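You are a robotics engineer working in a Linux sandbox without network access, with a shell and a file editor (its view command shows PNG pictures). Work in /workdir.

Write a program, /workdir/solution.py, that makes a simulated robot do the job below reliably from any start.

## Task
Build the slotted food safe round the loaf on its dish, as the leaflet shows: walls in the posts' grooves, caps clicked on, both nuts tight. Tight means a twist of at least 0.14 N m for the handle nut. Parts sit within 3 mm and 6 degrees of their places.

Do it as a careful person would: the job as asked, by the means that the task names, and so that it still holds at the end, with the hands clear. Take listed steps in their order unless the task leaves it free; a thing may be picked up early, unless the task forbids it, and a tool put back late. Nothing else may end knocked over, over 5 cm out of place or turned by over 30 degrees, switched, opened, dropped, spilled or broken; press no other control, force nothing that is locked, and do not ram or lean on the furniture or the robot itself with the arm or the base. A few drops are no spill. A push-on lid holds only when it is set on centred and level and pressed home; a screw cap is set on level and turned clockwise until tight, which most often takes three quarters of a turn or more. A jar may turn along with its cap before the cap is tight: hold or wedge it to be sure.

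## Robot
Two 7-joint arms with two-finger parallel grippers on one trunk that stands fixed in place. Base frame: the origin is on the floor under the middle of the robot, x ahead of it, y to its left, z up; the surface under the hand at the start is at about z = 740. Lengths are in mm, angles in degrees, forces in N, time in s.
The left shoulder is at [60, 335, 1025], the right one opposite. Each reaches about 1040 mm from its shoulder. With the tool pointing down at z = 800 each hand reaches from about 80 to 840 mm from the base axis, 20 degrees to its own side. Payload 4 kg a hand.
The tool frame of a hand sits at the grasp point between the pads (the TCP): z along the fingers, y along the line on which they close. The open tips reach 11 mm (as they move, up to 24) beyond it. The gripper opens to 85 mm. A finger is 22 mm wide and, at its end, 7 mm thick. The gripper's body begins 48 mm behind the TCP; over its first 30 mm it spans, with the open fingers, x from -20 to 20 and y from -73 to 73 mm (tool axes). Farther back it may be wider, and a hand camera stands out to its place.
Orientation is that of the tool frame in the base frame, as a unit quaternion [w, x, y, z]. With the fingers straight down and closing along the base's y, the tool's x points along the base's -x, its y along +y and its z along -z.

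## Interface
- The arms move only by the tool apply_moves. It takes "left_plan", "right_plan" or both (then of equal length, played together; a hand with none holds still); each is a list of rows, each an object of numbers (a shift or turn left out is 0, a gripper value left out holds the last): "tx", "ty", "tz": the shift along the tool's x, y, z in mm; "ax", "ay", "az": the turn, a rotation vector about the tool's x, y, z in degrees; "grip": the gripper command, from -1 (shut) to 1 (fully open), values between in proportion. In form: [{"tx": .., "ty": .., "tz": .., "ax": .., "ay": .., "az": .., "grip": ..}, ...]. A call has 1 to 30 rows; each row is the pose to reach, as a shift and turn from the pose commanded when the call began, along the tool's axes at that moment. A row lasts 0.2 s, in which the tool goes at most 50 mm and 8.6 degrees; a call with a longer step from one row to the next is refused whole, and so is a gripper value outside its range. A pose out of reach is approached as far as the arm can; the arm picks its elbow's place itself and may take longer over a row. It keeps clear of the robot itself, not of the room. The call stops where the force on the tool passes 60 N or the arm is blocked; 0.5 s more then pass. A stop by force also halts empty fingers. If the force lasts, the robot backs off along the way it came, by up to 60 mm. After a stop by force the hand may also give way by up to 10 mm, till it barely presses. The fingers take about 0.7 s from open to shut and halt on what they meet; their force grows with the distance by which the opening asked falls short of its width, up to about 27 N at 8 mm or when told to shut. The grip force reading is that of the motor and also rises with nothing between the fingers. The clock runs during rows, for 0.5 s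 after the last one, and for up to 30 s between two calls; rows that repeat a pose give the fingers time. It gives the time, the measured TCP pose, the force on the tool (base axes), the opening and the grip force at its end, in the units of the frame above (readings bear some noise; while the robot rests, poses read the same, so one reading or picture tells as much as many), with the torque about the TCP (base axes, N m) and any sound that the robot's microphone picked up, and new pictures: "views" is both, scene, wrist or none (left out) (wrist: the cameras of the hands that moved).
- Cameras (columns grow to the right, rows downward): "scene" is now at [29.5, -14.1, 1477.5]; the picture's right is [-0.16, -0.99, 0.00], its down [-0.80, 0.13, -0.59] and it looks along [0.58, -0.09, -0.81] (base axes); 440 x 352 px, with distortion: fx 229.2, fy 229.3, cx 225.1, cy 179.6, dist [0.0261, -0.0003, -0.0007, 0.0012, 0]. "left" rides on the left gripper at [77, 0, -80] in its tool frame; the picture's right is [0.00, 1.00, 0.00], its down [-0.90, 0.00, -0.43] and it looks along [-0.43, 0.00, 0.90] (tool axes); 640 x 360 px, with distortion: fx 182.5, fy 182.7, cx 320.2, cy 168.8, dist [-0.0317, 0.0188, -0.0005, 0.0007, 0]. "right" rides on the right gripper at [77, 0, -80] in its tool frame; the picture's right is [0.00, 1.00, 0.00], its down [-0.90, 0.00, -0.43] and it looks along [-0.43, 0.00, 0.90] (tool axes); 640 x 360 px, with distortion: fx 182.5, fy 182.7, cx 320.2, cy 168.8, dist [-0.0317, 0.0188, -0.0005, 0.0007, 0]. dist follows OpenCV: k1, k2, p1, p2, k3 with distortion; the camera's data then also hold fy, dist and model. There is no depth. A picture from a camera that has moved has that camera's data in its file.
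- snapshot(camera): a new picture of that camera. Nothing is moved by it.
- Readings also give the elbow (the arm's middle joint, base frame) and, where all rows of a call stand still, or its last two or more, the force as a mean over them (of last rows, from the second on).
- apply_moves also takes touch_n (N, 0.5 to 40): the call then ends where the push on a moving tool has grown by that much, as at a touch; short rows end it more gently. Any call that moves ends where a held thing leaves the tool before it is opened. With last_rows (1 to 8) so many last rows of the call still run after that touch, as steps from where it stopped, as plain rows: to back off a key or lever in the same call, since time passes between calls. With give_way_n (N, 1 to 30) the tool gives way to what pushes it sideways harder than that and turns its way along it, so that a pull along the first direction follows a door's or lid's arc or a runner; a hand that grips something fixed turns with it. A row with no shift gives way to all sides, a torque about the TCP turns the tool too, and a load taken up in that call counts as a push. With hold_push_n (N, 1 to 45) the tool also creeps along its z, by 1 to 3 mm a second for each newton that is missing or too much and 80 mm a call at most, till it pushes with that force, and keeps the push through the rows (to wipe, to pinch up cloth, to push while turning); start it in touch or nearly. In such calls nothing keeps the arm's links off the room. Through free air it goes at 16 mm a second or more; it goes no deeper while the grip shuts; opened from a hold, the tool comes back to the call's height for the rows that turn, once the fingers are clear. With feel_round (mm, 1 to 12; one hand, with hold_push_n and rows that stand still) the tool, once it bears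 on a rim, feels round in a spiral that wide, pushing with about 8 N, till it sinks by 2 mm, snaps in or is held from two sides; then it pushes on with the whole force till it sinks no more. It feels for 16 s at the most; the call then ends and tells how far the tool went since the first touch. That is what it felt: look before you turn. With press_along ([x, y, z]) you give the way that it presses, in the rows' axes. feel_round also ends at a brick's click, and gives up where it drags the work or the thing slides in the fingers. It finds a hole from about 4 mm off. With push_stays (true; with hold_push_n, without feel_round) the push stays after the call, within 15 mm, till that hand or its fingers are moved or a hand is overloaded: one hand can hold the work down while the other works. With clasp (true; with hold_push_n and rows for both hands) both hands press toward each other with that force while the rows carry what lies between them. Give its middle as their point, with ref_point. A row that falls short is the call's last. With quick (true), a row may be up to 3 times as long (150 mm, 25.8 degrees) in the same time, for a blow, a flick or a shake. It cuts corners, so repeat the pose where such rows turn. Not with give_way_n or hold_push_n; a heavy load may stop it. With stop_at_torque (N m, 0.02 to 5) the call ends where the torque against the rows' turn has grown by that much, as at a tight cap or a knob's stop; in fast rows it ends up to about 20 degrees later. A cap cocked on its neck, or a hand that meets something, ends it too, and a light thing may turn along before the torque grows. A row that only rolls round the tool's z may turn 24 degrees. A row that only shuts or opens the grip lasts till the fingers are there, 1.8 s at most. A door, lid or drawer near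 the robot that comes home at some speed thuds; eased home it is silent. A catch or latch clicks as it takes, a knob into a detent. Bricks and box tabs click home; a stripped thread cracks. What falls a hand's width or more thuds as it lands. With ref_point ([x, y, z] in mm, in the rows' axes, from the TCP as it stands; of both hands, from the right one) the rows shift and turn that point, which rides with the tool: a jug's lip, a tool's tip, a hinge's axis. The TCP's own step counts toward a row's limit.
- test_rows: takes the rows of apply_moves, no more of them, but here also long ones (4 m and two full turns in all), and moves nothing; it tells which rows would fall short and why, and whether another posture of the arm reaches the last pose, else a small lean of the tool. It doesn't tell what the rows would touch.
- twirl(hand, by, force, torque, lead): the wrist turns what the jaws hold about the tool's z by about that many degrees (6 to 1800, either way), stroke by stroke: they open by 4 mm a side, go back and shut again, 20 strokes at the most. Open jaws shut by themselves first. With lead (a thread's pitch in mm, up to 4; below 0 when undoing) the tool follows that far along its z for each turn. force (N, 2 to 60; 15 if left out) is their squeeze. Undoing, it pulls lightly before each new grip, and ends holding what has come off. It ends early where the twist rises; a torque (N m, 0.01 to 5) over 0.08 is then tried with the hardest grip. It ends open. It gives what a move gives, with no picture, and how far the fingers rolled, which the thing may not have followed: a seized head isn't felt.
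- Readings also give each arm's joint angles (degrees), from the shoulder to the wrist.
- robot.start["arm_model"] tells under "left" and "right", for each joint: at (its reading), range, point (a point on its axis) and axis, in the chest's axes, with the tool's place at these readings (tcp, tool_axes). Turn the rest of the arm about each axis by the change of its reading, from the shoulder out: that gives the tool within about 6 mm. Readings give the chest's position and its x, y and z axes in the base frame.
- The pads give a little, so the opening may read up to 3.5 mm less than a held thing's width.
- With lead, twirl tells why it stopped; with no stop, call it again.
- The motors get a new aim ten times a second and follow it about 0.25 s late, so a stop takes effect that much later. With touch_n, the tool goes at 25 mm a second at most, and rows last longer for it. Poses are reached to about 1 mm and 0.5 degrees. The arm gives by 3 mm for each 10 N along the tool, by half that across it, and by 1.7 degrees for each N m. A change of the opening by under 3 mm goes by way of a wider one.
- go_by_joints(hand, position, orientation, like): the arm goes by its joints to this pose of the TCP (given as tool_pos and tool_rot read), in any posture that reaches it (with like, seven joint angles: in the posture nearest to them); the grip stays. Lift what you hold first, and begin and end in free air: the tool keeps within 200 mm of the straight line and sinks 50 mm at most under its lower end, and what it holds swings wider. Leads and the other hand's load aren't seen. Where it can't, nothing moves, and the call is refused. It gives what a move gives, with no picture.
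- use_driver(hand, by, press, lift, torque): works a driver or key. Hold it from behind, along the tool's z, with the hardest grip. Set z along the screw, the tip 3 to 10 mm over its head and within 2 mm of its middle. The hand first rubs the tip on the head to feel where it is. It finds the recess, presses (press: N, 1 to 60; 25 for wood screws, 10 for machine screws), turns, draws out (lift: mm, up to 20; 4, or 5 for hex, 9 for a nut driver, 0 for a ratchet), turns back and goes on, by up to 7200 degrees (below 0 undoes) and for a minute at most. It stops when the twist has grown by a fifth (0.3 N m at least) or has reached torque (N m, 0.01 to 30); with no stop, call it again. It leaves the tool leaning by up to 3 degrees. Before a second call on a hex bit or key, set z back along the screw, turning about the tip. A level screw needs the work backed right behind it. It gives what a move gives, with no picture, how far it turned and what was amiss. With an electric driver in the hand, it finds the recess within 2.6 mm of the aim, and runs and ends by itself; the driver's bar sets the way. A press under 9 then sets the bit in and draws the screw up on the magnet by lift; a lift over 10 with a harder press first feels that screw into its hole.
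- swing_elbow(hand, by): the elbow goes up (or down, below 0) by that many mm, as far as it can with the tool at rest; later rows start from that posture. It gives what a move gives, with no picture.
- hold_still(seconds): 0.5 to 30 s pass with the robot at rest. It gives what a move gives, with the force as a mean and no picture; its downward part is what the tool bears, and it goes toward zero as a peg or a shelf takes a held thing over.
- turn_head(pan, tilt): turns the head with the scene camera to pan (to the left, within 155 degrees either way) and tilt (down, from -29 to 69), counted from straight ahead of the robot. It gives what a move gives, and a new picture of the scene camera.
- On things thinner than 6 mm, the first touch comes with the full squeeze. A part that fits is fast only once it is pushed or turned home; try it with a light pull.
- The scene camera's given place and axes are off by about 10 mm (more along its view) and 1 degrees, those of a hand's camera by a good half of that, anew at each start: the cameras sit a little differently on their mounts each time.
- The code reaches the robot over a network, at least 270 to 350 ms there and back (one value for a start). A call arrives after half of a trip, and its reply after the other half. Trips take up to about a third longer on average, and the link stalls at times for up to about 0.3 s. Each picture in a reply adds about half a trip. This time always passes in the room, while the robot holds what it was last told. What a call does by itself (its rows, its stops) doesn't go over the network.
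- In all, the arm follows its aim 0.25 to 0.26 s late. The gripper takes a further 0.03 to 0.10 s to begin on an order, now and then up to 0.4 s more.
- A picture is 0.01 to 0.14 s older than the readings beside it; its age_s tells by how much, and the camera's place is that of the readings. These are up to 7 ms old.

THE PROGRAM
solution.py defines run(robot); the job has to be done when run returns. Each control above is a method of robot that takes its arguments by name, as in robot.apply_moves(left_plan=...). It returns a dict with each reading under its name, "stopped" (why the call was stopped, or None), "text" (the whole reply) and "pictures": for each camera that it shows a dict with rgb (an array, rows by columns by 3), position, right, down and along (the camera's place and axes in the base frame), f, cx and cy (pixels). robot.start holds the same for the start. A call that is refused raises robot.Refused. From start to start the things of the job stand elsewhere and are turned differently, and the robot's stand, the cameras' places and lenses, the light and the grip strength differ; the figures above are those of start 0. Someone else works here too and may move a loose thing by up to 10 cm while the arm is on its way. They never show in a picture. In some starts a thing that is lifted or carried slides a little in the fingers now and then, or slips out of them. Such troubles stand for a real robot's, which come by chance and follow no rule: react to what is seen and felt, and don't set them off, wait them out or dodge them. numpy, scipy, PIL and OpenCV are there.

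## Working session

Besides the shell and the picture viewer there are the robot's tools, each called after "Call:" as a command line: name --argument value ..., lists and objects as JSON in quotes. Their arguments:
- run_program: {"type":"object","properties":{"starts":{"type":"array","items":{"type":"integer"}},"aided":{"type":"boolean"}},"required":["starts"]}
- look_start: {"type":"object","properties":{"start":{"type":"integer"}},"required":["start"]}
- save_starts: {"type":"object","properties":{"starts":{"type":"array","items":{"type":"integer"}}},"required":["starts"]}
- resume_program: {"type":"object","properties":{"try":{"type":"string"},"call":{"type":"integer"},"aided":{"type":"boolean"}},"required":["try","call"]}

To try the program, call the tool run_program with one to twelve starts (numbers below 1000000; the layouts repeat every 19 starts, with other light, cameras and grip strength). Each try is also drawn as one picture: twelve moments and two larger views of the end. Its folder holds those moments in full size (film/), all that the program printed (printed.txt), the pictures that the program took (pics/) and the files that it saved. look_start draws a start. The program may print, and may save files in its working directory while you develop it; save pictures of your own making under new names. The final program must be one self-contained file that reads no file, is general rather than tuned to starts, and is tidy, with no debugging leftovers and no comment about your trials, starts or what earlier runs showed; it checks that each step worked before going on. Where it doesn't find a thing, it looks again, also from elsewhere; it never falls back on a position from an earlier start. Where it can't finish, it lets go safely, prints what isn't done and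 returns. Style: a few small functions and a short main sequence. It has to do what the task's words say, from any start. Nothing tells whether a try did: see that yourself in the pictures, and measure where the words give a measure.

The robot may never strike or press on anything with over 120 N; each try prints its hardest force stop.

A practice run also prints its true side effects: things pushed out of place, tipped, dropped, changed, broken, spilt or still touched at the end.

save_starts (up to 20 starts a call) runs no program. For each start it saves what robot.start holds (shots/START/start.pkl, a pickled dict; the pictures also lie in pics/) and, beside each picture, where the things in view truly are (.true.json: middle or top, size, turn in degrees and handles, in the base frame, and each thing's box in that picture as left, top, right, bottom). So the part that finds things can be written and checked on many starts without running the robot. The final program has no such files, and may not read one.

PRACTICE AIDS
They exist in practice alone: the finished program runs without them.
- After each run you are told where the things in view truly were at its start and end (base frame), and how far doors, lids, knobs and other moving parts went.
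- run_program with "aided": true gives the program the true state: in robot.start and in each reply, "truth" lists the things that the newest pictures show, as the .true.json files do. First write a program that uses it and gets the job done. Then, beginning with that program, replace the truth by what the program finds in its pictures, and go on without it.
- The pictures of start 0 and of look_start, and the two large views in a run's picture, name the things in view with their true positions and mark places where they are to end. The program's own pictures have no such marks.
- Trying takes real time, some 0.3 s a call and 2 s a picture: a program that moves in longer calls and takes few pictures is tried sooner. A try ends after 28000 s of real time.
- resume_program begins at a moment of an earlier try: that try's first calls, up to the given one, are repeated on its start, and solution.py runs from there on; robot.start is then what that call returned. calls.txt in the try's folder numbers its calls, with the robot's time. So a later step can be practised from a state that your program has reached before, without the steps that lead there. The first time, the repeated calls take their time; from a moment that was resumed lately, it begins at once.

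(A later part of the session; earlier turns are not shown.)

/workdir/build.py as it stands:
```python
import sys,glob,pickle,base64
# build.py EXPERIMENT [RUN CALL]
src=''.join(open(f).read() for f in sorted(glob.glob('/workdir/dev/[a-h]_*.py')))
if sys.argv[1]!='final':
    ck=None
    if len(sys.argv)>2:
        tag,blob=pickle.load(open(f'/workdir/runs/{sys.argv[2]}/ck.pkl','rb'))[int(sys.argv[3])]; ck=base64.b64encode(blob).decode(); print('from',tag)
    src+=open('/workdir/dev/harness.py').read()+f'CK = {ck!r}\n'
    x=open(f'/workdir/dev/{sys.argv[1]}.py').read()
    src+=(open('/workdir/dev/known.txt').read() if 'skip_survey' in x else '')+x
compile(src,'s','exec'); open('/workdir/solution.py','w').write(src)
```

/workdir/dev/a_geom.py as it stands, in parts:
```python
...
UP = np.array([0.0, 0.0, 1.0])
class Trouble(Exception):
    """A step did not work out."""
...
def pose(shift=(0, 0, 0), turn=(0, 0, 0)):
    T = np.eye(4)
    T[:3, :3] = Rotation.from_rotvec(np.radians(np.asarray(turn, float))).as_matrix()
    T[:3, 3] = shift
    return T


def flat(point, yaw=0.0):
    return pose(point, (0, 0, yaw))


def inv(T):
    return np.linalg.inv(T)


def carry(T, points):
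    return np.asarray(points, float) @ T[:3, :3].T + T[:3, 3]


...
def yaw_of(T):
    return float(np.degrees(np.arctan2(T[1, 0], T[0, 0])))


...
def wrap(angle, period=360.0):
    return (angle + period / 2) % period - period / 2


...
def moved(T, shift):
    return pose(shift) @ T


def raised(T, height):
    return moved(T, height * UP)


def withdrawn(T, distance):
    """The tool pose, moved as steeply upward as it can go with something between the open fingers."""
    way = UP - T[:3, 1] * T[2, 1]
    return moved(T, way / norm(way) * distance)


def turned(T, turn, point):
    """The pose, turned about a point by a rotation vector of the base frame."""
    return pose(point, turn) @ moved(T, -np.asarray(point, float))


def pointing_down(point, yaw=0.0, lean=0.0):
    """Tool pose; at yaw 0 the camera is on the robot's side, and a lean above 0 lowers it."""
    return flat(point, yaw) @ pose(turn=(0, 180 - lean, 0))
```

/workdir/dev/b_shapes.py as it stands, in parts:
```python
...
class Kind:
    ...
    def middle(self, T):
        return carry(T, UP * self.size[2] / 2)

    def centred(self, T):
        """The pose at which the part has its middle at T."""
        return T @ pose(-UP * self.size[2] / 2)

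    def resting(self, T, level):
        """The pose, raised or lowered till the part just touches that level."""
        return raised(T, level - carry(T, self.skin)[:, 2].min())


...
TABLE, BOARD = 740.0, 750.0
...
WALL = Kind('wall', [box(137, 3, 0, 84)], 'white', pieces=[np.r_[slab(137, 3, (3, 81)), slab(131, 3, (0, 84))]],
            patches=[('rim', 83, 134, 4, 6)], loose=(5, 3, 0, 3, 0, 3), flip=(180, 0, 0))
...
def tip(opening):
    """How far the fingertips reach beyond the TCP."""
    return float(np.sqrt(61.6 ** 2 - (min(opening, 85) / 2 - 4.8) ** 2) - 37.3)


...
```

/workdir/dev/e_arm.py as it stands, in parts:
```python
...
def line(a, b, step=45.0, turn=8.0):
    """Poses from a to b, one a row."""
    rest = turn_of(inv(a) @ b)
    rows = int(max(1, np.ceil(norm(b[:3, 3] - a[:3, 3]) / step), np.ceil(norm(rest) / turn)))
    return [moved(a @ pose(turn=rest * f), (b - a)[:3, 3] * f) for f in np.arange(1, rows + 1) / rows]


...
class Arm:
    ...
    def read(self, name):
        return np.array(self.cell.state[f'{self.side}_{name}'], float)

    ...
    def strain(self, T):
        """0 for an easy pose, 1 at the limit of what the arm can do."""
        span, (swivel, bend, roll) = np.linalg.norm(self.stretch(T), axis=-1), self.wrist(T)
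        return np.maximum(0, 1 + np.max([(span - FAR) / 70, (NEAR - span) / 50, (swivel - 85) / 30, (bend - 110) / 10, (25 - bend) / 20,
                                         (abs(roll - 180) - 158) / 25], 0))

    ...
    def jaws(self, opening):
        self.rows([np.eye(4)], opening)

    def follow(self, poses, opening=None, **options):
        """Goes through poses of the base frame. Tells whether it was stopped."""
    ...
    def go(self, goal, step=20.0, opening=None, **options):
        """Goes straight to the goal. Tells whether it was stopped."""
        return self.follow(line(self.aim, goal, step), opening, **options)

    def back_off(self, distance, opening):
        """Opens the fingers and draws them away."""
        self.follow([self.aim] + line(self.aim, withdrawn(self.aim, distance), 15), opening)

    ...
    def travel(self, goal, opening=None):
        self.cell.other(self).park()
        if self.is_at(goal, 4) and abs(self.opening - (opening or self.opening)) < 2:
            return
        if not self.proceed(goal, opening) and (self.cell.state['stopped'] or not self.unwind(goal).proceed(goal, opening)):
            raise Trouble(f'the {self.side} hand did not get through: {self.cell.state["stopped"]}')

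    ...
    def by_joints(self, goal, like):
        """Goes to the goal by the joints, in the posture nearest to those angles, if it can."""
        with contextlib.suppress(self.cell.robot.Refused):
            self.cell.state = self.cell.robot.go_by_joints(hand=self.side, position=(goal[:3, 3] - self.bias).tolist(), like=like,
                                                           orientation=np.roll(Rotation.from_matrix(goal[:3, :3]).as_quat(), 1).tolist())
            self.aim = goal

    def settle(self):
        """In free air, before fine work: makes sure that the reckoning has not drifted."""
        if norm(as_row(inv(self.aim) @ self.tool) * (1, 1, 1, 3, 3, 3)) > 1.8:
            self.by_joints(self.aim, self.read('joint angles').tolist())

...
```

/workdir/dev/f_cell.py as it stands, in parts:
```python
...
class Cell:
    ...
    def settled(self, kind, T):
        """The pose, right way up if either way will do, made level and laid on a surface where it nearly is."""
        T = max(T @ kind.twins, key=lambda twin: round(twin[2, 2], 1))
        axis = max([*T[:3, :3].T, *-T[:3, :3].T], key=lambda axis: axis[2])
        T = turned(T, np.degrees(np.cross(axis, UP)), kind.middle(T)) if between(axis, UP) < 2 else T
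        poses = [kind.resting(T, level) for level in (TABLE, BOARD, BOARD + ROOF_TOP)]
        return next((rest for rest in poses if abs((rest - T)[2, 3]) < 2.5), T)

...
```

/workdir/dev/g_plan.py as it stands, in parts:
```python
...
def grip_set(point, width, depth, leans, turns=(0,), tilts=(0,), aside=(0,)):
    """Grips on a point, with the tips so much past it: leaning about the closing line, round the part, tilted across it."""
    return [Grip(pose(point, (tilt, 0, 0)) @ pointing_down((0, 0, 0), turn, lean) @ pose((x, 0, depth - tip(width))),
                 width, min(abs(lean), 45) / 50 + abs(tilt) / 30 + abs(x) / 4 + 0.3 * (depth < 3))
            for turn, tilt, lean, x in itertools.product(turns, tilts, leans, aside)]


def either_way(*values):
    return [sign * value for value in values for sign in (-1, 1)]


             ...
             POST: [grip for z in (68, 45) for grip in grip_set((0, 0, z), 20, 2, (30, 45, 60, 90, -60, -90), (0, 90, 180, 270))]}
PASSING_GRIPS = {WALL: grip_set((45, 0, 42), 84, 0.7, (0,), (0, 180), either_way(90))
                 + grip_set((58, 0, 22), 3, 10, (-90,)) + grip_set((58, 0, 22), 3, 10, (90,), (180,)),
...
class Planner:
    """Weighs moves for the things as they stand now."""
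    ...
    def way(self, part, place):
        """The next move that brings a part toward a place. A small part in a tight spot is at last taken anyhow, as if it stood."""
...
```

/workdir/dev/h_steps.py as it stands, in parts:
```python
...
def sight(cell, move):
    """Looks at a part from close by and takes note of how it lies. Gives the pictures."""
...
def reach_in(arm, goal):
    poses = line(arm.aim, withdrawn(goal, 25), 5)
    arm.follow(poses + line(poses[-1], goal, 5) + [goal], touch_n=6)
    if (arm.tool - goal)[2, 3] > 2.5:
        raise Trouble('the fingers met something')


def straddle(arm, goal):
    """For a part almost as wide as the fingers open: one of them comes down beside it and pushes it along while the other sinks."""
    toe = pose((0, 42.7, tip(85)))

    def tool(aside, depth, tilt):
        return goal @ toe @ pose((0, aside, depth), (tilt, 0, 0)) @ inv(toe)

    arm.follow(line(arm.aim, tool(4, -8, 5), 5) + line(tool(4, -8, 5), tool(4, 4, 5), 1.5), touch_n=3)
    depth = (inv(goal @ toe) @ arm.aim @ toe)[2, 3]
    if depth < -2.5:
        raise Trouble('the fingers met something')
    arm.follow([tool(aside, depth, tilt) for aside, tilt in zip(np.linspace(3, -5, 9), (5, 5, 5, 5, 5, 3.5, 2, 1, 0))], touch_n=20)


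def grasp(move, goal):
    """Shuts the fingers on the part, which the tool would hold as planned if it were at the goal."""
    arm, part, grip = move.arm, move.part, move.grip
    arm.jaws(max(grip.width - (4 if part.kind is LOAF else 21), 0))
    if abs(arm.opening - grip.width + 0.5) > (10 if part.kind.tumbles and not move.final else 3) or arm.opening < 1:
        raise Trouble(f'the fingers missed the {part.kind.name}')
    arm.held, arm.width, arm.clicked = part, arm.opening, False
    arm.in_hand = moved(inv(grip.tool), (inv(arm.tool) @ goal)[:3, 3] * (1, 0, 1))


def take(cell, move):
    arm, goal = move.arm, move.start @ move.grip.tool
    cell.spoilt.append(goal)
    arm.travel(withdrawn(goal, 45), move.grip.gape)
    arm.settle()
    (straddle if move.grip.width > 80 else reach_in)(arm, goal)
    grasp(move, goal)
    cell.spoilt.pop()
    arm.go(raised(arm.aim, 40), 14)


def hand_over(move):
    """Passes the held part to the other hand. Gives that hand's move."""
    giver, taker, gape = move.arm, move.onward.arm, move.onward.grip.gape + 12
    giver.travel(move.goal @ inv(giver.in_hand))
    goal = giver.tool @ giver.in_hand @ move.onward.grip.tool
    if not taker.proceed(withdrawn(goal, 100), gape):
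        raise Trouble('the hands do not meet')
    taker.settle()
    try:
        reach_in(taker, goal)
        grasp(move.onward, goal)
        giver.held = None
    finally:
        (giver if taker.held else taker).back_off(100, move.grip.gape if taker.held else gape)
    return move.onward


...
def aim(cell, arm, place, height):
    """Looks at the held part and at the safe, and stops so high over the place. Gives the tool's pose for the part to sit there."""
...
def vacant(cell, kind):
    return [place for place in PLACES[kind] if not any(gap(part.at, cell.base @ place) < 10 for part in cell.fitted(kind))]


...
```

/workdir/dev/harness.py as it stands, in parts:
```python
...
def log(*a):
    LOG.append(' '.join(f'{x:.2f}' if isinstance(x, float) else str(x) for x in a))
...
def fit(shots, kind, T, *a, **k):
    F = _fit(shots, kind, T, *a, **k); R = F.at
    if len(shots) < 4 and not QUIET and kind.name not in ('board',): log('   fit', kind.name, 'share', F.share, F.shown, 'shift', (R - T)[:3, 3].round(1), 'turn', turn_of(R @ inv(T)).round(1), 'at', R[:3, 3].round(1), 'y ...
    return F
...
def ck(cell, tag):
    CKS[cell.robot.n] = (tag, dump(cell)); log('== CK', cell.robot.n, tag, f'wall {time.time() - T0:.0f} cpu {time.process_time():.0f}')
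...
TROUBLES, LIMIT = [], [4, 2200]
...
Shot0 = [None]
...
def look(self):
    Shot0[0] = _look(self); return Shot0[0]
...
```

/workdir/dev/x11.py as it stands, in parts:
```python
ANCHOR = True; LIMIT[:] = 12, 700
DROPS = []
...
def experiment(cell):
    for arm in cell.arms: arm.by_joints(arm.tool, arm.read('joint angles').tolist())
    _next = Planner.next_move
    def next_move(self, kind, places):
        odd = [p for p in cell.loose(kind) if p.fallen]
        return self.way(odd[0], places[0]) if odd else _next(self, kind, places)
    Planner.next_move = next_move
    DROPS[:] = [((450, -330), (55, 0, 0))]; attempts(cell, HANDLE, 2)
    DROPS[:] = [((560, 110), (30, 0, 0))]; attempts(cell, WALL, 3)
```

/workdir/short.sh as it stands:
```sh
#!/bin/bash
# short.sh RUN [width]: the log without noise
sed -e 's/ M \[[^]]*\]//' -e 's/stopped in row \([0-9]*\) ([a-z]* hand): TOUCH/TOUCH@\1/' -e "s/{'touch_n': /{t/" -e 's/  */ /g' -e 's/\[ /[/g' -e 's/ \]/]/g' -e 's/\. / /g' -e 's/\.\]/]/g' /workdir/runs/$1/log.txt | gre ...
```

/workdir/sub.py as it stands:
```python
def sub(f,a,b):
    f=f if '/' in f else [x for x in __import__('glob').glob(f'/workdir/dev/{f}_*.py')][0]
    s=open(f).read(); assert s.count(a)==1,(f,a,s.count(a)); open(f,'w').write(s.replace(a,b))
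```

```bash
cd /workdir && cat > dev/x13.py <<'E'
ANCHOR = True; LIMIT[:] = 12, 330
def experiment(cell):
    for arm in cell.arms: arm.by_joints(arm.tool, arm.read('joint angles').tolist())
    move = Planner(cell).next_move(WALL, vacant(cell, WALL)); sight(cell, move); move = Planner(cell).way(move.part, move.place); take(cell, move)
    arm, part = move.arm, move.part
    P = arm.aim @ arm.in_hand; P = moved(P, (630 - P[0, 3], 165 - P[1, 3], 0))
    P = min([WALL.resting(P @ pose(turn=(s * 30, 0, 0)), BOARD + 5) for s in (-1, 1)], key=lambda P: arm.strain(P @ inv(arm.in_hand)))
    arm.travel(P @ inv(arm.in_hand)); arm.held = None; arm.back_off(50, 60)
    def truth():
        arm.look(); t = [t for t in cell.robot.truth if t['name'] == 'slotted wall' and t['tilt'] > 30]
        log('TRUTH', [(x['centre'], x['yaw'], x['tilt']) for x in t]); return t
    arm.travel(pointing_down((590, 165, 830), 90), 85)
    for lean, press, close in ((-45, 2.5, 81), (-25, 2.5, 81), (-55, 2.5, 81), (0, 0, 0)):
        t = truth()[0]
        part.at = WALL.resting(WALL.centred(flat(t['centre'], t['yaw']) @ pose(turn=(90, 0, 0))), BOARD)
        shot = Shot0[0]; part.at = cell.settled(WALL, fit([shot], WALL, part.at, (2, 0, 2, 0, 3, 0)).at)
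        mid = WALL.middle(part.at); yaw = yaw_of(part.at); yaw = yaw if abs(wrap(yaw + 90)) < 90 else yaw + 180
        F = flat((*mid[:2], BOARD), yaw)
        log('TEST', lean, press, close, yaw)
        if not close:
            goal = F @ pointing_down((0, 0, 3 + tip(50)), 180)
            arm.travel(raised(goal, 25), 50); arm.settle(); arm.go(raised(goal, -8), 3, touch_n=5); truth()
            arm.go(moved(arm.aim, (-25, 0, 0)), 5); truth()
            arm.go(turned(arm.aim, (0, 0, 20), arm.aim[:3, 3]), 5); truth()
            arm.go(raised(arm.aim, 30)); break
        c, s = np.cos(np.radians(lean)), abs(np.sin(np.radians(lean)))
        goal = F @ pointing_down((0, 0, max(11.3 * c + 7.9 * s, 8.3 * c + 11 * s)), 180, lean)
        side = goal[:3, 1]; axis = np.cross(side, UP); toe = np.r_[goal[:2, 3], BOARD] + side * 42.7
        tool = lambda aside, up, tilt: moved(turned(goal, -axis * tilt, toe), side * aside + UP * up)
        log('strain', float(arm.strain(goal)))
        arm.travel(tool(4, 25, 5), 85.2); arm.settle()
        arm.follow(line(arm.aim, tool(4, 8, 5), 5) + line(tool(4, 8, 5), tool(4, -4, 5), 1.5), touch_n=3)
        up = (arm.aim - tool(4, 0, 5))[2, 3]; log('up', float(up))
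        arm.follow([tool(aside, up, tilt) for aside, tilt in zip(np.linspace(3, -5, 9), (5, 5, 5, 5, 5, 3.5, 2, 1, 0))], touch_n=20)
        arm.go(raised(arm.aim, -press))
        arm.jaws(close); truth()
        if arm.opening > 82:
            if not arm.go(raised(arm.aim, 15), 3):
                truth(); arm.jaws(63); truth()
                arm.go(raised(arm.aim, -12), 3, touch_n=3)
        arm.back_off(50, 85.2); ck(cell, 'test')
E
python3 build.py x13 016_start120 132
```

```text
from post
```

Call:
resume_program --try "016_start120" --call 132 --aided true

```text
start 120: the program ran to its end; ended at 431 s after 62 calls; force stops 0; side effects: none; picture: runs/030_start120/film.png
truly, at the start (base frame, mm): cake dish middle [397.0, -270.0, 758.0], turned -86.0 degrees; carrot cake loaf middle [480.0, -486.0, 770.0], turned 47.0 degrees; corner post middle [387.0, 30.0, 792.0], turned -90.0 degrees; corner post middle [387.0, -28.0, 792.0], turned -180.0 degrees; corner post middle [387.0, -86.0, 792.0], turned 90.0 degrees; corner post middle [387.0, -144.0, 792.0], turned 0.0 degrees; slotted wall middle [369.0, 270.0, 792.0], turned -90.0 degrees; slotted wall middle [414.0, 270.0, 792.0], turned -90.0 degrees; slotted wall middle [459.0, 270.0, 792.0], turned -90.0 degrees; slotted wall middle [504.0, 270.0, 792.0], turned -90.0 degrees; slotted roof middle [587.0, -305.0, 761.0], turned -87.0 degrees; bow handle middle [542.0, 69.0, 776.0], turned -9.0 degrees; rod cap middle [721.0, 374.0, 748.0], turned 81.0 degrees; rod cap middle [721.0, 198.0, 748.0], turned 130.0 degrees; rod cap middle [477.0, 402.0, 748.0], turned 154.0 degrees; rod cap middle [358.0, 73.0, 758.0], turned -35.0 degrees
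truly, at the end (base frame, mm): cake dish middle [573.0, -71.0, 770.0], turned -90.0 degrees; carrot cake loaf middle [573.0, -71.0, 786.0], turned -90.0 degrees; corner post middle [498.0, 4.0, 804.0], turned -90.0 degrees; corner post middle [647.0, -146.0, 804.0], turned 90.0 degrees; corner post middle [648.0, 3.0, 804.0], turned -180.0 degrees; corner post middle [497.0, -146.0, 804.0], turned 0.0 degrees; slotted wall middle [370.0, 270.0, 792.0], turned -90.0 degrees; slotted wall middle [415.0, 270.0, 792.0], turned -90.0 degrees; slotted wall middle [460.0, 270.0, 792.0], turned -90.0 degrees; slotted wall middle [595.0, 169.0, 751.0], turned -90.0 degrees; slotted roof middle [587.0, -305.0, 761.0], turned -87.0 degrees; bow handle middle [542.0, 69.0, 776.0], turned -9.0 degrees; rod cap middle [721.0, 374.0, 748.0], turned 81.0 degrees; rod cap middle [721.0, 198.0, 748.0], turned 130.0 degrees; rod cap middle [358.0, 73.0, 758.0], turned -35.0 degrees; handle nut middle [538.0, 249.0, 756.0], turned 99.0 degrees
```

```bash
cd /workdir; ./short.sh 030_start120 170 | tail -n +16
```

```text
#145 t354 apply l 8 [588.7 165.7 831] F [-0.6 -0.1 0.1] op 85.40 0.00 e [-1.3 0.3 1.2] 0.2
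TRUTH [([594.0, 167.0, 751.0], -89.0, 90)]
 fit wall share 1.00 217 shift [0 -0.1 0] turn [-0 -0 -0.2] at [636 167.6 751.5] yaw -89.16
TEST -45 2.50 81 -89.16
strain 0.19
#147 t358 apply l 8 [590 166.8 792.9] F [-0.1 -0.1 1.3] op 85.40 0.10 e [1.5 -0.5 0.8] 0.3
#148 t359 go_by l [588.1 166.9 792.1] F [-0.2 0.2 -1.1] op 85.40 0.20 
#149 t362 apply l 12 {t3} [588.4 167.4 769.5] F [0.3 0.8 0.5] op 85.40 0.30 TOUCH@10 e [-0.1 0.1 -0] 0.2
up 2.40
#150 t364 apply l 9 {t20} [599.1 167.8 765.3] F [1.6 0.5 0.5] op 85.40 0.10 e [0.2 0.3 -0.5] 0.3
#151 t366 apply l 1 [599.1 167.8 765.2] F [-0.1 -0.1 3.7] op 85.40 0.70 e [0.2 0.3 1.9] 0.3
#152 t367 apply l 1 [599.4 168.2 765.7] F [-0.7 1 4.6] op 84.20 9.00 e [0.5 0.7 2.4] 0.3
TRUTH [([600.0, 168.0, 751.0], -89.0, 90)]
#154 t370 apply l 5 [598.5 167.3 778.8] F [-0.4 -0.5 -0.6] op 84.20 9.60 e [-0.4 -0.2 0.5] 0.3
TRUTH [([598.0, 167.0, 764.0], -89.0, 90)]
#156 t372 apply l 1 [598.4 167.2 778.3] F [-0.3 0.4 -0.4] op 84.20 21.40 e [-0.5 -0.3 -0] 0.3
TRUTH [([598.0, 167.0, 764.0], -89.0, 90)]
#158 t374 apply l 4 {t3} [598.7 168.3 766.1] F [0.6 -0.7 -0.3] op 84.20 21.80 e [-0.2 0.8 -0.2] 0.3
#159 t376 apply l 5 [599.3 167 817.9] F [0.8 -0.6 -0.3] op 85.20 0.00 e [0.4 -0.5 1.6] 0.2
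== CK 159 test wall 75 cpu 2
TRUTH [([599.0, 168.0, 751.0], -89.0, 90)]
 fit wall share 1.00 191 shift [0.4 -1.3 0] turn [-0 -0 -0.1] at [641.4 167.4 751.5] yaw -89.07
TEST -25 2.50 81 -89.07
strain 0.00
#161 t379 apply l 6 [593.4 167.9 791.1] F [-0.6 -0.8 0.2] op 85.20 0.10 e [-0.5 0.8 -1.2] 0.1
#162 t382 apply l 12 {t3} [593.3 167 768.4] F [-0.2 -0.1 0.5] op 85.20 0.10 TOUCH@12 e [-0.6 -0.1 -0] 0.2
up 1.14
#163 t385 apply l 9 {t20} [604.2 167.2 764.4] F [0 -1.2 0.6] op 85.20 0.10 e [-0.1 -0 -0.3] 0.0
#164 t386 apply l 1 [604.8 167.8 764.4] F [0.3 0.2 2.7] op 85.20 0.10 e [0.5 0.6 2.2] 0.0
#165 t387 apply l 1 [605 168.3 764.7] F [0.5 0.9 4.7] op 84.20 8.90 e [0.7 1.1 2.5] 0.1
TRUTH [([605.0, 167.0, 751.0], -90.0, 90)]
#167 t390 apply l 5 [603.4 166.3 777.8] F [-0.5 0.1 0.4] op 84.20 9.10 e [-0.9 -0.9 0.6] 0.0
TRUTH [([604.0, 165.0, 765.0], -90.0, 90)]
#169 t392 apply l 1 [603.5 166.4 777.8] F [-0.9 0.3 0.2] op 84.20 22.10 e [-0.8 -0.8 0.6] 0.0
TRUTH [([603.0, 165.0, 764.0], -90.0, 90)]
#171 t395 apply l 4 {t3} [604.5 166.8 765.2] F [1.2 -0.8 0] op 84.20 22.50 TOUCH@4 e [0.2 -0.4 -0] 0.1
#172 t397 apply l 5 [604.3 167 815] F [-0.9 0.3 0.1] op 85.00 0.10 e [0 -0.2 -0.2] 0.1
== CK 172 test wall 115 cpu 2
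TRUTH [([604.0, 166.0, 751.0], -90.0, 90)]
 fit wall share 1.00 238 shift [0.7 -0.5 0] turn [0 0 0.1] at [646.7 165.5 751.5] yaw -89.86
TEST -55 2.50 81 -89.86
strain 0.41
#174 t400 apply l 7 [599.5 164.4 792.2] F [-0.2 0.6 0.4] op 85.00 0.00 e [0.3 -1.4 -0.2] 0.2
#175 t403 apply l 12 {t3} [599.9 166.9 769.2] F [0.6 0.4 -0.6] op 85.00 0.00 TOUCH@11 e [0.7 1.1 -0] 0.2
up 1.79
#176 t406 apply l 9 {t20} [608.9 165.1 766] F [0.4 0.7 0.1] op 85.00 0.10 e [-0.7 -0.7 0.5] 0.4
#177 t407 apply l 1 [609 165.3 765.1] F [-1.8 -0.6 3.2] op 85.50 0.10 e [-0.6 -0.5 2.1] 0.2
#178 t408 apply l 1 [609.3 166.1 765.7] F [-1.2 -0.7 4.1] op 84.10 9.20 e [-0.3 0.3 2.7] 0.2
TRUTH [([609.0, 167.0, 751.0], -90.0, 90)]
#180 t411 apply l 5 [609.8 165.8 777.7] F [0.1 0.1 -0.6] op 84.10 9.10 e [0.2 -0 -0.3] 0.1
TRUTH [([610.0, 166.0, 763.0], -90.0, 90)]
#182 t413 apply l 1 [609.8 165.9 777.4] F [-0.1 0.3 0.6] op 84.10 22.20 e [0.2 0.1 -0.6] 0.1
TRUTH [([610.0, 166.0, 763.0], -90.0, 90)]
#184 t415 apply l 4 {t3} [609.3 165.3 766] F [0.1 -0.5 -1.8] op 84.10 22.50 e [-0.3 -0.5 -0] 0.1
#185 t417 apply l 5 [609.1 165.1 817] F [-0.9 -0.8 -0.6] op 85.20 0.00 e [-0.5 -0.7 1] 0.1
== CK 185 test wall 156 cpu 3
TRUTH [([609.0, 166.0, 751.0], -90.0, 90)]
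 fit wall share 1.00 184 shift [0.4 -0.8 0] turn [0 0 0] at [651.4 165.2 751.5] yaw -90.00
TEST 0 0 0 -90.00
#187 t421 apply l 9 [608.8 165.7 798.1] F [0.4 0.5 0.3] op 50.60 0.00 e [-0.5 0.1 -0.9] 0.2
#188 t424 apply l 11 {t5} [609.5 164.8 773.7] F [-0.8 -0.5 0.4] op 50.60 0.10 TOUCH@11 e [0.2 -0.8 0] 0.2
TRUTH [([609.0, 166.0, 751.0], -90.0, 90)]
#190 t427 apply l 5 [586.2 166.8 773.6] F [0.3 -0.6 2.3] op 50.60 0.50 e [1.9 1.2 -0.1] 0.2
TRUTH [([595.0, 168.0, 751.0], -90.0, 90)]
#192 t429 apply l 3 [585.1 165.6 773.9] F [0.6 -0.5 1.5] op 50.60 1.10 e [0.8 -0 0.2] 0.1
TRUTH [([595.0, 169.0, 751.0], -90.0, 90)]
#194 t431 apply l 2 [583.7 165.8 802.5] F [-0.6 0.6 -0.6] op 50.60 0.00 e [-0.6 0.2 -1.2] 0.1
== CK 194 end wall 193 cpu 4
```

```bash
cd /workdir && PYTHONPATH=/workdir python3 - <<'E'
from sub import sub
s=open('dev/h_steps.py').read()
a=s.index('def straddle'); b=s.index('def grasp')
sub('h', s[a:b], '''def straddle(arm, goal):
    """Lifts a flat part that is almost as wide as the fingers open: one comes down beside it and pushes it along while the other sinks.
    Gives the goal as it has risen with the part."""
    side, toe = goal[:3, 1], carry(goal, (0, 42.7, tip(85)))

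    def tool(aside, height, tilt):
        return withdrawn(moved(turned(goal, np.cross(UP, side) * tilt, toe), side * aside), height)

    arm.follow(line(arm.aim, tool(4, 8, 5), 5) + line(tool(4, 8, 5), tool(4, -3.5, 5), 1.5), touch_n=3)
    level = (arm.aim - tool(4, 0, 5))[2, 3]
    if level > 2.2:
        raise Trouble('the fingers met something')
    sweep = [tool(aside, level, tilt) for aside, tilt in zip(range(3, -6, -1), (5, 5, 5, 5, 5, 3.5, 2, 1, 0))]
    arm.follow(sweep + [tool(-5, level - 2.5, 0)], touch_n=20)
    arm.jaws(81)
    hold = inv(arm.tool) @ goal
    arm.go(raised(arm.aim, 12), 3)
    return arm.tool @ hold


''')
sub('h', '''    (straddle if move.grip.width > 80 else reach_in)(arm, goal)
    grasp(move, goal)
''','''    grasp(move, (straddle if move.grip.width > 80 else reach_in)(arm, goal))
''')
sub('h', '''        raise Trouble('the fingers met something')


def straddle''','''        raise Trouble('the fingers met something')
    return goal


def straddle''')
sub('h', '''        reach_in(taker, goal)
        grasp(move.onward, goal)
''','''        grasp(move.onward, reach_in(taker, goal))
''')
sub('g', "grip_set((45, 0, 42), 84, 0.7, (0,), (0, 180), either_way(90))", "grip_set((36, 0, 42), 84, -4.6, either_way(30), (0, 180), either_way(90))")
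E
cd dev && OMP_NUM_THREADS=1 python3 t37.py wall 1; OMP_NUM_THREADS=1 python3 t37.py wall 2 | tail -1
```

```text
0 3 [596.  49.] near 2 cost 8.7 left pass lean 30 45 [430.  30. 960.  16. -58. 140.] 0.6s
1 3 [388. 115.] near 19 cost 7.6 right pass lean 30 45 [ 430.  -30.  960.  -16.  -58. -140.] 0.6s
2 3 [548.  70.] near 3 cost inf 0.6s
3 3 [499. 101.] near 12 cost 8.4 left pass lean 30 47 [436.  28. 959.   4. -57. 138.] 0.6s
4 3 [359. 169.] near 13 cost 8.3 left pass lean 30 45 [425.  29. 960.  45.  -8.  38.] 0.7s
5 3 [517.  46.] near 4 cost 11.6 left pass lean 30 45 [430.  30. 960.  16. -58. 140.] 0.6s
6 3 [693.  96.] near 0 cost 7.7 left pass lean 30 43 [424.  31. 962.  27. -59. 142.] 0.7s
7 3 [448. 110.] near 2 cost 9.1 right pass lean 30 47 [ 436.  -28.  959.   -4.  -57. -138.] 0.6s
8 3 [372. -11.] near 2 cost 7.6 right pass lean 30 45 [425. -29. 960. -45.  -8. -38.] 0.6s
9 3 [502. 177.] near 19 cost 8.3 left pass lean 30 47 [436.  28. 959.   4. -57. 138.] 0.6s
10 3 [422. 131.] near 2 cost 8.1 left pass lean 30 45 [430.  30. 960.  16. -58. 140.] 0.6s
11 3 [388. 102.] near 6 cost 9.1 left pass lean 30 45 [430.  30. 960.  16. -58. 140.] 0.6s
12 no place
14 3 [465.  99.] near 7 cost 7.8 right pass lean 30 47 [424. -28. 959. -44.  -3. -32.] 0.6s
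15 3 [487.  96.] near 1 cost 7.9 left pass lean 30 47 [436.  28. 959.   4. -57. 138.] 0.6s
16 3 [429.  67.] near 3 cost 7.7 left pass lean 30 45 [425.  29. 960.  45.  -8.  38.] 0.6s
17 3 [543. 207.] near 20 cost 7.9 left pass lean 30 47 [424.  28. 959.  44.  -3.  32.] 0.6s
18 3 [370.  79.] near 3 cost 9.3 right pass lean 30 50 [ 443.  -26.  959.    8.  -56. -135.] 0.6s
32 3 [442. 128.] near 1 cost 8.9 left pass lean 30 45 [430.  30. 960.  16. -58. 140.] 0.6s
17 18
14 18
```

```bash
cd /workdir && sed -e '/attempts(cell, HANDLE, 2)/d' -e 's/((560, 110), (30, 0, 0))/((630, 165), (30, 0, 0))/' -e 's/LIMIT\[:\] = 12, 700/LIMIT[:] = 12, 330/' dev/x11.py > dev/x14.py && python3 build.py x14 016_start120 132
```

```text
from post
```

Call:
resume_program --try "016_start120" --call 132 --aided true

```text
start 120: the program ran to its end; ended at 449 s after 46 calls; force stops 0; side effects: none; picture: runs/031_start120/film.png
truly, at the start (base frame, mm): cake dish middle [397.0, -270.0, 758.0], turned -86.0 degrees; carrot cake loaf middle [480.0, -486.0, 770.0], turned 47.0 degrees; corner post middle [387.0, 30.0, 792.0], turned -90.0 degrees; corner post middle [387.0, -28.0, 792.0], turned -180.0 degrees; corner post middle [387.0, -86.0, 792.0], turned 90.0 degrees; corner post middle [387.0, -144.0, 792.0], turned 0.0 degrees; slotted wall middle [369.0, 270.0, 792.0], turned -90.0 degrees; slotted wall middle [414.0, 270.0, 792.0], turned -90.0 degrees; slotted wall middle [459.0, 270.0, 792.0], turned -90.0 degrees; slotted wall middle [504.0, 270.0, 792.0], turned -90.0 degrees; slotted roof middle [587.0, -305.0, 761.0], turned -87.0 degrees; bow handle middle [542.0, 69.0, 776.0], turned -9.0 degrees; rod cap middle [721.0, 374.0, 748.0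], turned 81.0 degrees; rod cap middle [721.0, 198.0, 748.0], turned 130.0 degrees; rod cap middle [477.0, 402.0, 748.0], turned 154.0 degrees; rod cap middle [358.0, 73.0, 758.0], turned -35.0 degrees
truly, at the end (base frame, mm): cake dish middle [573.0, -71.0, 770.0], turned -90.0 degrees; carrot cake loaf middle [573.0, -71.0, 786.0], turned -90.0 degrees; corner post middle [498.0, 5.0, 804.0], turned -92.0 degrees; corner post middle [647.0, -146.0, 804.0], turned 90.0 degrees; corner post middle [648.0, 3.0, 804.0], turned -180.0 degrees; corner post middle [497.0, -146.0, 804.0], turned 8.0 degrees; slotted wall middle [369.0, 270.0, 792.0], turned -90.0 degrees; slotted wall middle [414.0, 270.0, 792.0], turned -90.0 degrees; slotted wall middle [459.0, 270.0, 792.0], turned -90.0 degrees; slotted wall middle [496.0, -70.0, 804.0], turned 89.0 degrees; slotted roof middle [587.0, -305.0, 761.0], turned -87.0 degrees; bow handle middle [542.0, 69.0, 776.0], turned -9.0 degrees; rod cap middle [721.0, 374.0, 748.0], turned 81.0 degrees; rod cap middle [721.0, 198.0, 748.0], turned 130.0 degrees; rod cap middle [477.0, 402.0, 748.0], turned 154.0 degrees; rod cap middle [358.0, 73.0, 758.0], turned -35.0 degrees
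```

```bash
cd /workdir; ./short.sh 031_start120 170 | tail -n +14
```

```text
#143 t350 apply l 5 [564.6 164.9 878] F [0.7 0.9 0.8] op 59.70 0.00 e [-2.6 -0.8 2.2] 0.2
DROPPED wall
!! TROUBLE in bring dropped 16
TROUBLE dropped 16
LET_GO
#144 t352 apply l 5 [543.6 166 919.3] F [-0.3 0 0.3] op 66.10 0.00 e [-0.4 0.3 -0.8] 0.2
#145 t355 apply l 7 [565.7 165.9 918.9] F [0 0.2 -0.7] op 85.10 0.00 e [1.1 1 -0.9] 0.1
#147 t358 apply l 10 [564.9 165.1 919.5] F [-0.5 -0.1 0.3] op 85.10 0.00 e [0.3 0.2 -0.4] 0.1
#149 t363 apply l 16 [563.3 164.9 919.9] F [0 0.3 -0.8] op 85.10 0.10 e [-1.3 0.1 0.1] 0.2
DISCOVER wall 3 cpu 5 [591.1 167.2 751.5] tilt 90.00 yaw 90.42
 VS wall [0.1 -0.8 0.5 0.4 90 90] base None
SIGHT wall left 7.86 [549.1 166.9 751.5]
#151 t374 apply l 15 [589.4 166.1 810.9] F [-0.9 0.4 -0.5] op 85.10 0.00 e [-1.7 -1.4 -1.9] 0.4
#153 t377 apply l 10 [591.2 167 812.2] F [0 -1.1 -0.5] op 85.10 0.00 e [0.1 -0.5 -0.6] 0.3
 fit wall share 1.00 467 shift [-0.1 -0.2 0.2] turn [0.1 -0.4 -0] at [549.1 166.8 751.7] yaw 90.39
 VS wall [0.1 -0.9 0.5 0.4 90 90] base None
TAKE wall left 7.78 grip 3.90 [633.1 167.3 751.5] tilt 90.00 lean 30.00 -> PASS [101 150 212 -17 -48 60] lean 42.51
#155 t381 apply l 8 [589.4 210.6 810.7] F [0.7 -0.5 -0.9] op 85.10 0.00 e [-1.3 -0.9 0.2] 0.2
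#156 t385 apply l 15 {t3} [584.9 210.6 768.5] F [-0.7 -0.1 1.7] op 85.10 0.80 TOUCH@15 e [-0.8 -0.9 -0.1] 0.3
#157 t388 apply l 10 {t20} [596.1 211.9 764.9] F [0.1 2 3.6] op 85.10 0.80 e [0.4 0.3 2.5] 0.1
#158 t390 apply l 1 [596.7 212 765.6] F [-1 0.1 4] op 83.90 9.00 e [1 0.4 3.2] 0.3
#159 t392 apply l 4 [596.2 212.7 775.1] F [-0.5 0.5 0.2] op 83.90 8.60 e [0.5 1.1 0.7] 0.2
#160 t393 apply l 1 [596.3 212.7 775.1] F [0.9 -0.6 -0.7] op 83.90 22.00 e [0.6 1.1 0.7] 0.3
#161 t394 apply l 3 [595.8 210.6 815.3] F [0.1 0.5 -2.1] op 83.90 21.80 e [0.1 -1 0.9] 0.3
HAND_OVER [424 31 962 27 -59 142]
#162 t400 apply l 22 [400.3 20.1 1016.6] F [-0.2 -0.2 -1.4] op 83.90 21.90 e [1.5 -0.1 -2] 0.2
#163 t404 apply r 19 [399.8 -80 1094] F [0.5 -0.1 -0.3] op 28.30 0.00 e [0.2 -3.2 -4] 0.3
#164 t406 go_by r [399.9 -76.2 1098] F [-0.9 -0.1 0.3] op 28.30 0.00 
#165 t411 apply r 23 {t6} [435 -29.8 1016.3] F [-0.7 0.9 -0.9] op 28.30 0.00 e [-0.5 0.5 -0.8] 0.3
#166 t413 apply r 1 [435.1 -29.7 1016.5] F [0.1 0.8 -0.2] op 3.10 18.30 e [-0.4 0.6 -0.6] 0.5
#167 t415 apply l 8 [387.6 86.3 1093.5] F [-0.9 0.2 0] op 85.00 0.10 e [2.4 0.7 0.5] 0.2
#168 t420 apply l 19 [329.8 601.7 1031.6] F [0.2 0 -0.3] op 85.00 0.10 e [-0.1 1.4 1.8] 0.0
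#169 t425 apply r 23 [497.8 -71.9 959] F [-0.2 -0.2 0.1] op 3.10 18.20 e [0.4 0.9 -1.1] 0.2
 fit wall share 1.00 100 shift [0 0.8 0.9] turn [0.5 -0 0] at [498.6 -69.2 877] yaw -90.58
 fit base share 0.90 409 shift [-0.1 -0.1 0] turn [0 0 0.1] at [572.8 -71.3 750] yaw 89.66
#171 t428 apply r 6 {t3} [496.9 -73.4 935.7] F [0.3 -0.8 0.4] op 3.10 17.50 e [-0.3 -0.4 -0.5] 0.2
 VS wall [0.6 -0.5 -1 0.4 0.4 2] base None
 off [-0.29 -0.41]
#172 t433 apply r 28 {t2.5} [497.2 -73.4 923.6] F [-1.1 -0.1 -0.3] op 3.10 18.20 TOUCH@20 e [0 -0.4 -0] 0.3
#173 t435 apply r 16 {t2.5} [498.2 -72.4 926.5] F [0.2 0 -0.2] op 3.10 17.80 TOUCH@6 e [0 0.6 0.4] 0.3
#174 t440 apply r 20 {t2.5} [496.5 -73.4 916.2] F [0.7 0.6 0] op 3.10 18.20 e [0.6 -0.4 0.5] 0.2
#175 t445 apply r 21 {t6} [495.8 -72.8 844.2] F [0.2 -0.1 -0.9] op 3.10 17.80 TOUCH@20 e [-0.1 0.2 -0] 0.2
HEIGHT -0.04 off [-1.39 0.19]
#176 t447 apply r 4 [495.1 -71.9 887.5] F [0.2 0.1 0.1] op 15.90 0.00 e [-0.8 1.1 -1.7] 0.2
 fit base share 0.71 881 shift [-0.4 -0.2 0] turn [0 0 -0.2] at [572.3 -71.5 750] yaw 89.51
 fit wall share 1.00 153 shift [-0.5 0 -0] turn [-0 -0.3 -0.2] at [496.8 -70.8 762] yaw -90.71
 VS wall [1.3 -0.8 0 0.5 0 0] base None
#178 t449 go_by r [495.1 -71.9 887.5] F [1 -0.4 -0.3] op 15.90 0.00 
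== CK 178 wall wall 192 cpu 9
== CK 178 end wall 192 cpu 9
```

```bash
cd /workdir && echo 'LIMIT[:] = 7, 2200' > dev/x5.py && python3 build.py x5
```

```text
(no output)
```

Call:
run_program --starts '[135]'

```text
start 135: the program ran to its end; ended at 1005 s after 336 calls; force stops 0; side effects: fs nut1 on the floor; fs board is still touched; picture: runs/032_start135/film.png
truly, at the start (base frame, mm): cake dish middle [407.0, -234.0, 758.0], turned -105.0 degrees; carrot cake loaf middle [374.0, -435.0, 770.0], turned -122.0 degrees; corner post middle [387.0, 30.0, 792.0], turned -90.0 degrees; corner post middle [387.0, -28.0, 792.0], turned -180.0 degrees; corner post middle [387.0, -86.0, 792.0], turned 90.0 degrees; corner post middle [387.0, -144.0, 792.0], turned 0.0 degrees; slotted wall middle [369.0, 270.0, 792.0], turned -90.0 degrees; slotted wall middle [414.0, 270.0, 792.0], turned -90.0 degrees; slotted wall middle [459.0, 270.0, 792.0], turned -90.0 degrees; slotted wall middle [504.0, 270.0, 792.0], turned -90.0 degrees; slotted roof middle [598.0, -415.0, 761.0], turned -161.0 degrees; bow handle middle [549.0, 166.0, 776.0], turned 174.0 degrees; rod cap middle [730.0, 280.0, 748.0], turned -87.0 degrees; rod cap middle [714.0, 355.0, 748.0], turned -95.0 degrees; rod cap middle [739.0, 199.0, 748.0], turned -65.0 degrees; rod cap middle [435.0, 27.0, 758.0], turned -179.0 degrees
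truly, at the end (base frame, mm): cake dish middle [351.0, -102.0, 770.0], turned 174.0 degrees; carrot cake loaf middle [345.0, -102.0, 786.0], turned 174.0 degrees; corner post middle [435.0, -35.0, 804.0], turned 172.0 degrees; corner post middle [270.0, -169.0, 804.0], turned -3.0 degrees; corner post middle [419.0, -184.0, 804.0], turned 84.0 degrees; corner post middle [286.0, -19.0, 804.0], turned -96.0 degrees; slotted wall middle [281.0, 254.0, 792.0], turned -97.0 degrees; slotted wall middle [325.0, 248.0, 792.0], turned -97.0 degrees; slotted wall middle [370.0, 243.0, 792.0], turned -97.0 degrees; slotted wall middle [415.0, 237.0, 792.0], turned -97.0 degrees; slotted roof middle [424.0, -454.0, 761.0], turned -168.0 degrees; bow handle middle [446.0, 128.0, 776.0], turned 167.0 degrees; rod cap middle [316.0, 4.0, 758.0], turned 174.0 degrees; handle nut middle [515.0, 237.0, 756.0], turned -50.0 degrees; food safe base middle [352.0, -102.0, 805.0], turned 174.0 degrees; food safe board middle [380.0, -101.0, 760.0], turned -97.0 degrees
Trouble: the post slipped out of the fingers
Trouble: the post is not where it was seen
Trouble: a post is nowhere to be seen
Trouble: the post is not where it was seen
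Trouble: a post is nowhere to be seen
Trouble: the post is not where it was seen
Trouble: the post slipped out of the fingers
EXC RuntimeError('enough troubles')
```

```bash
cd /workdir; r=$(ls runs | tail -1); grep -E '^(==|!!|HEIGHT|CLICK|TAKE|LET_GO|DISCOVER|CENTRE|SQUARE|TIGHTEN|Trace)' runs/$r/log.txt | cut -c1-150
```

```text
TAKE dish left 0.46 grip 0.00 [ 407.6 -233.9  750. ] tilt 0.00 lean 0.00 ->  [ -0.   0.  12.   0.   0. 180.] lean 0.00
HEIGHT -0.16 off [-0.32  0.06]
== CK 44 dish wall 134 cpu 25
TAKE loaf right 1.71 grip 0.40 [ 374.5 -434.2  750. ] tilt 0.00 lean 20.00 ->  [ 0.  0. 16.  0.  0.  0.] lean 20.00
HEIGHT 0.26 off [ 0.22 -0.98]
== CK 63 loaf wall 183 cpu 27
CENTRE [ 0.  0. 16.  0.  0.  0.]
== CK 67 centre wall 193 cpu 27
TAKE post right 0.18 grip 0.00 [387.   30.2 750. ] tilt 0.00 lean 0.00 ->  [-75. -75.  12.   0.   0.  -0.] lean 0.00
HEIGHT -0.63 off [0.71 0.6 ]
== CK 79 post wall 250 cpu 29
TAKE post right 0.33 grip 0.00 [387.  -27.9 750. ] tilt 0.00 lean 0.00 ->  [ 75.  75.  12.   0.   0. 180.] lean 0.00
HEIGHT -0.69 off [-0.31  0.18]
== CK 91 post wall 303 cpu 30
TAKE post right 0.40 grip 0.20 [ 387.2 -143.4  750. ] tilt 0.00 lean 10.00 ->  [ 75. -75.  12.   0.   0.  90.] lean 10.00
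HEIGHT -0.18 off [-0.33 -0.22]
== CK 103 post wall 334 cpu 31
TAKE post right 0.73 grip 0.40 [387.1 -85.7 750. ] tilt 0.00 lean 20.00 ->  [-75.  75.  12.  -0.  -0. -90.] lean 20.00
HEIGHT 71.86 off [ 4.03 -2.15]
!! TROUBLE in aim the safe is not where it was seen
!! TROUBLE in set_down the post slipped out of the fingers
LET_GO
DISCOVER post 3 cpu 9 nothing
DISCOVER post 15 cpu 13 [ 415.9 -163.6  768. ] tilt 89.26 yaw 24.07
!! TROUBLE in sight the post is not where it was seen
LET_GO
DISCOVER post 3 cpu 9 nothing
DISCOVER post 15 cpu 20 nothing
!! TROUBLE in bring a post is nowhere to be seen
LET_GO
DISCOVER post 3 cpu 10 nothing
DISCOVER post 15 cpu 17 [ 312.8 -261.3  831.8] tilt 0.00 yaw 21.78
!! TROUBLE in sight the post is not where it was seen
LET_GO
DISCOVER post 3 cpu 7 nothing
DISCOVER post 15 cpu 19 nothing
!! TROUBLE in bring a post is nowhere to be seen
LET_GO
DISCOVER post 3 cpu 11 [171.1 -38.6 773.3] tilt 62.54 yaw -142.21
!! TROUBLE in sight the post is not where it was seen
LET_GO
DISCOVER post 3 cpu 8 [384.3 -70.  807.3] tilt 9.49 yaw 19.14
TAKE post left 0.59 grip 0.00 [384.3 -72.5 764.3] tilt 9.49 lean 9.49 ->  [-75.  75.  12.  -0.  -0. -90.] lean 0.00
!! TROUBLE in put the post slipped out of the fingers
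LET_GO
Traceback (most recent call last):
Traceback (most recent call last):
== CK 336 end wall 3360 cpu 315
```

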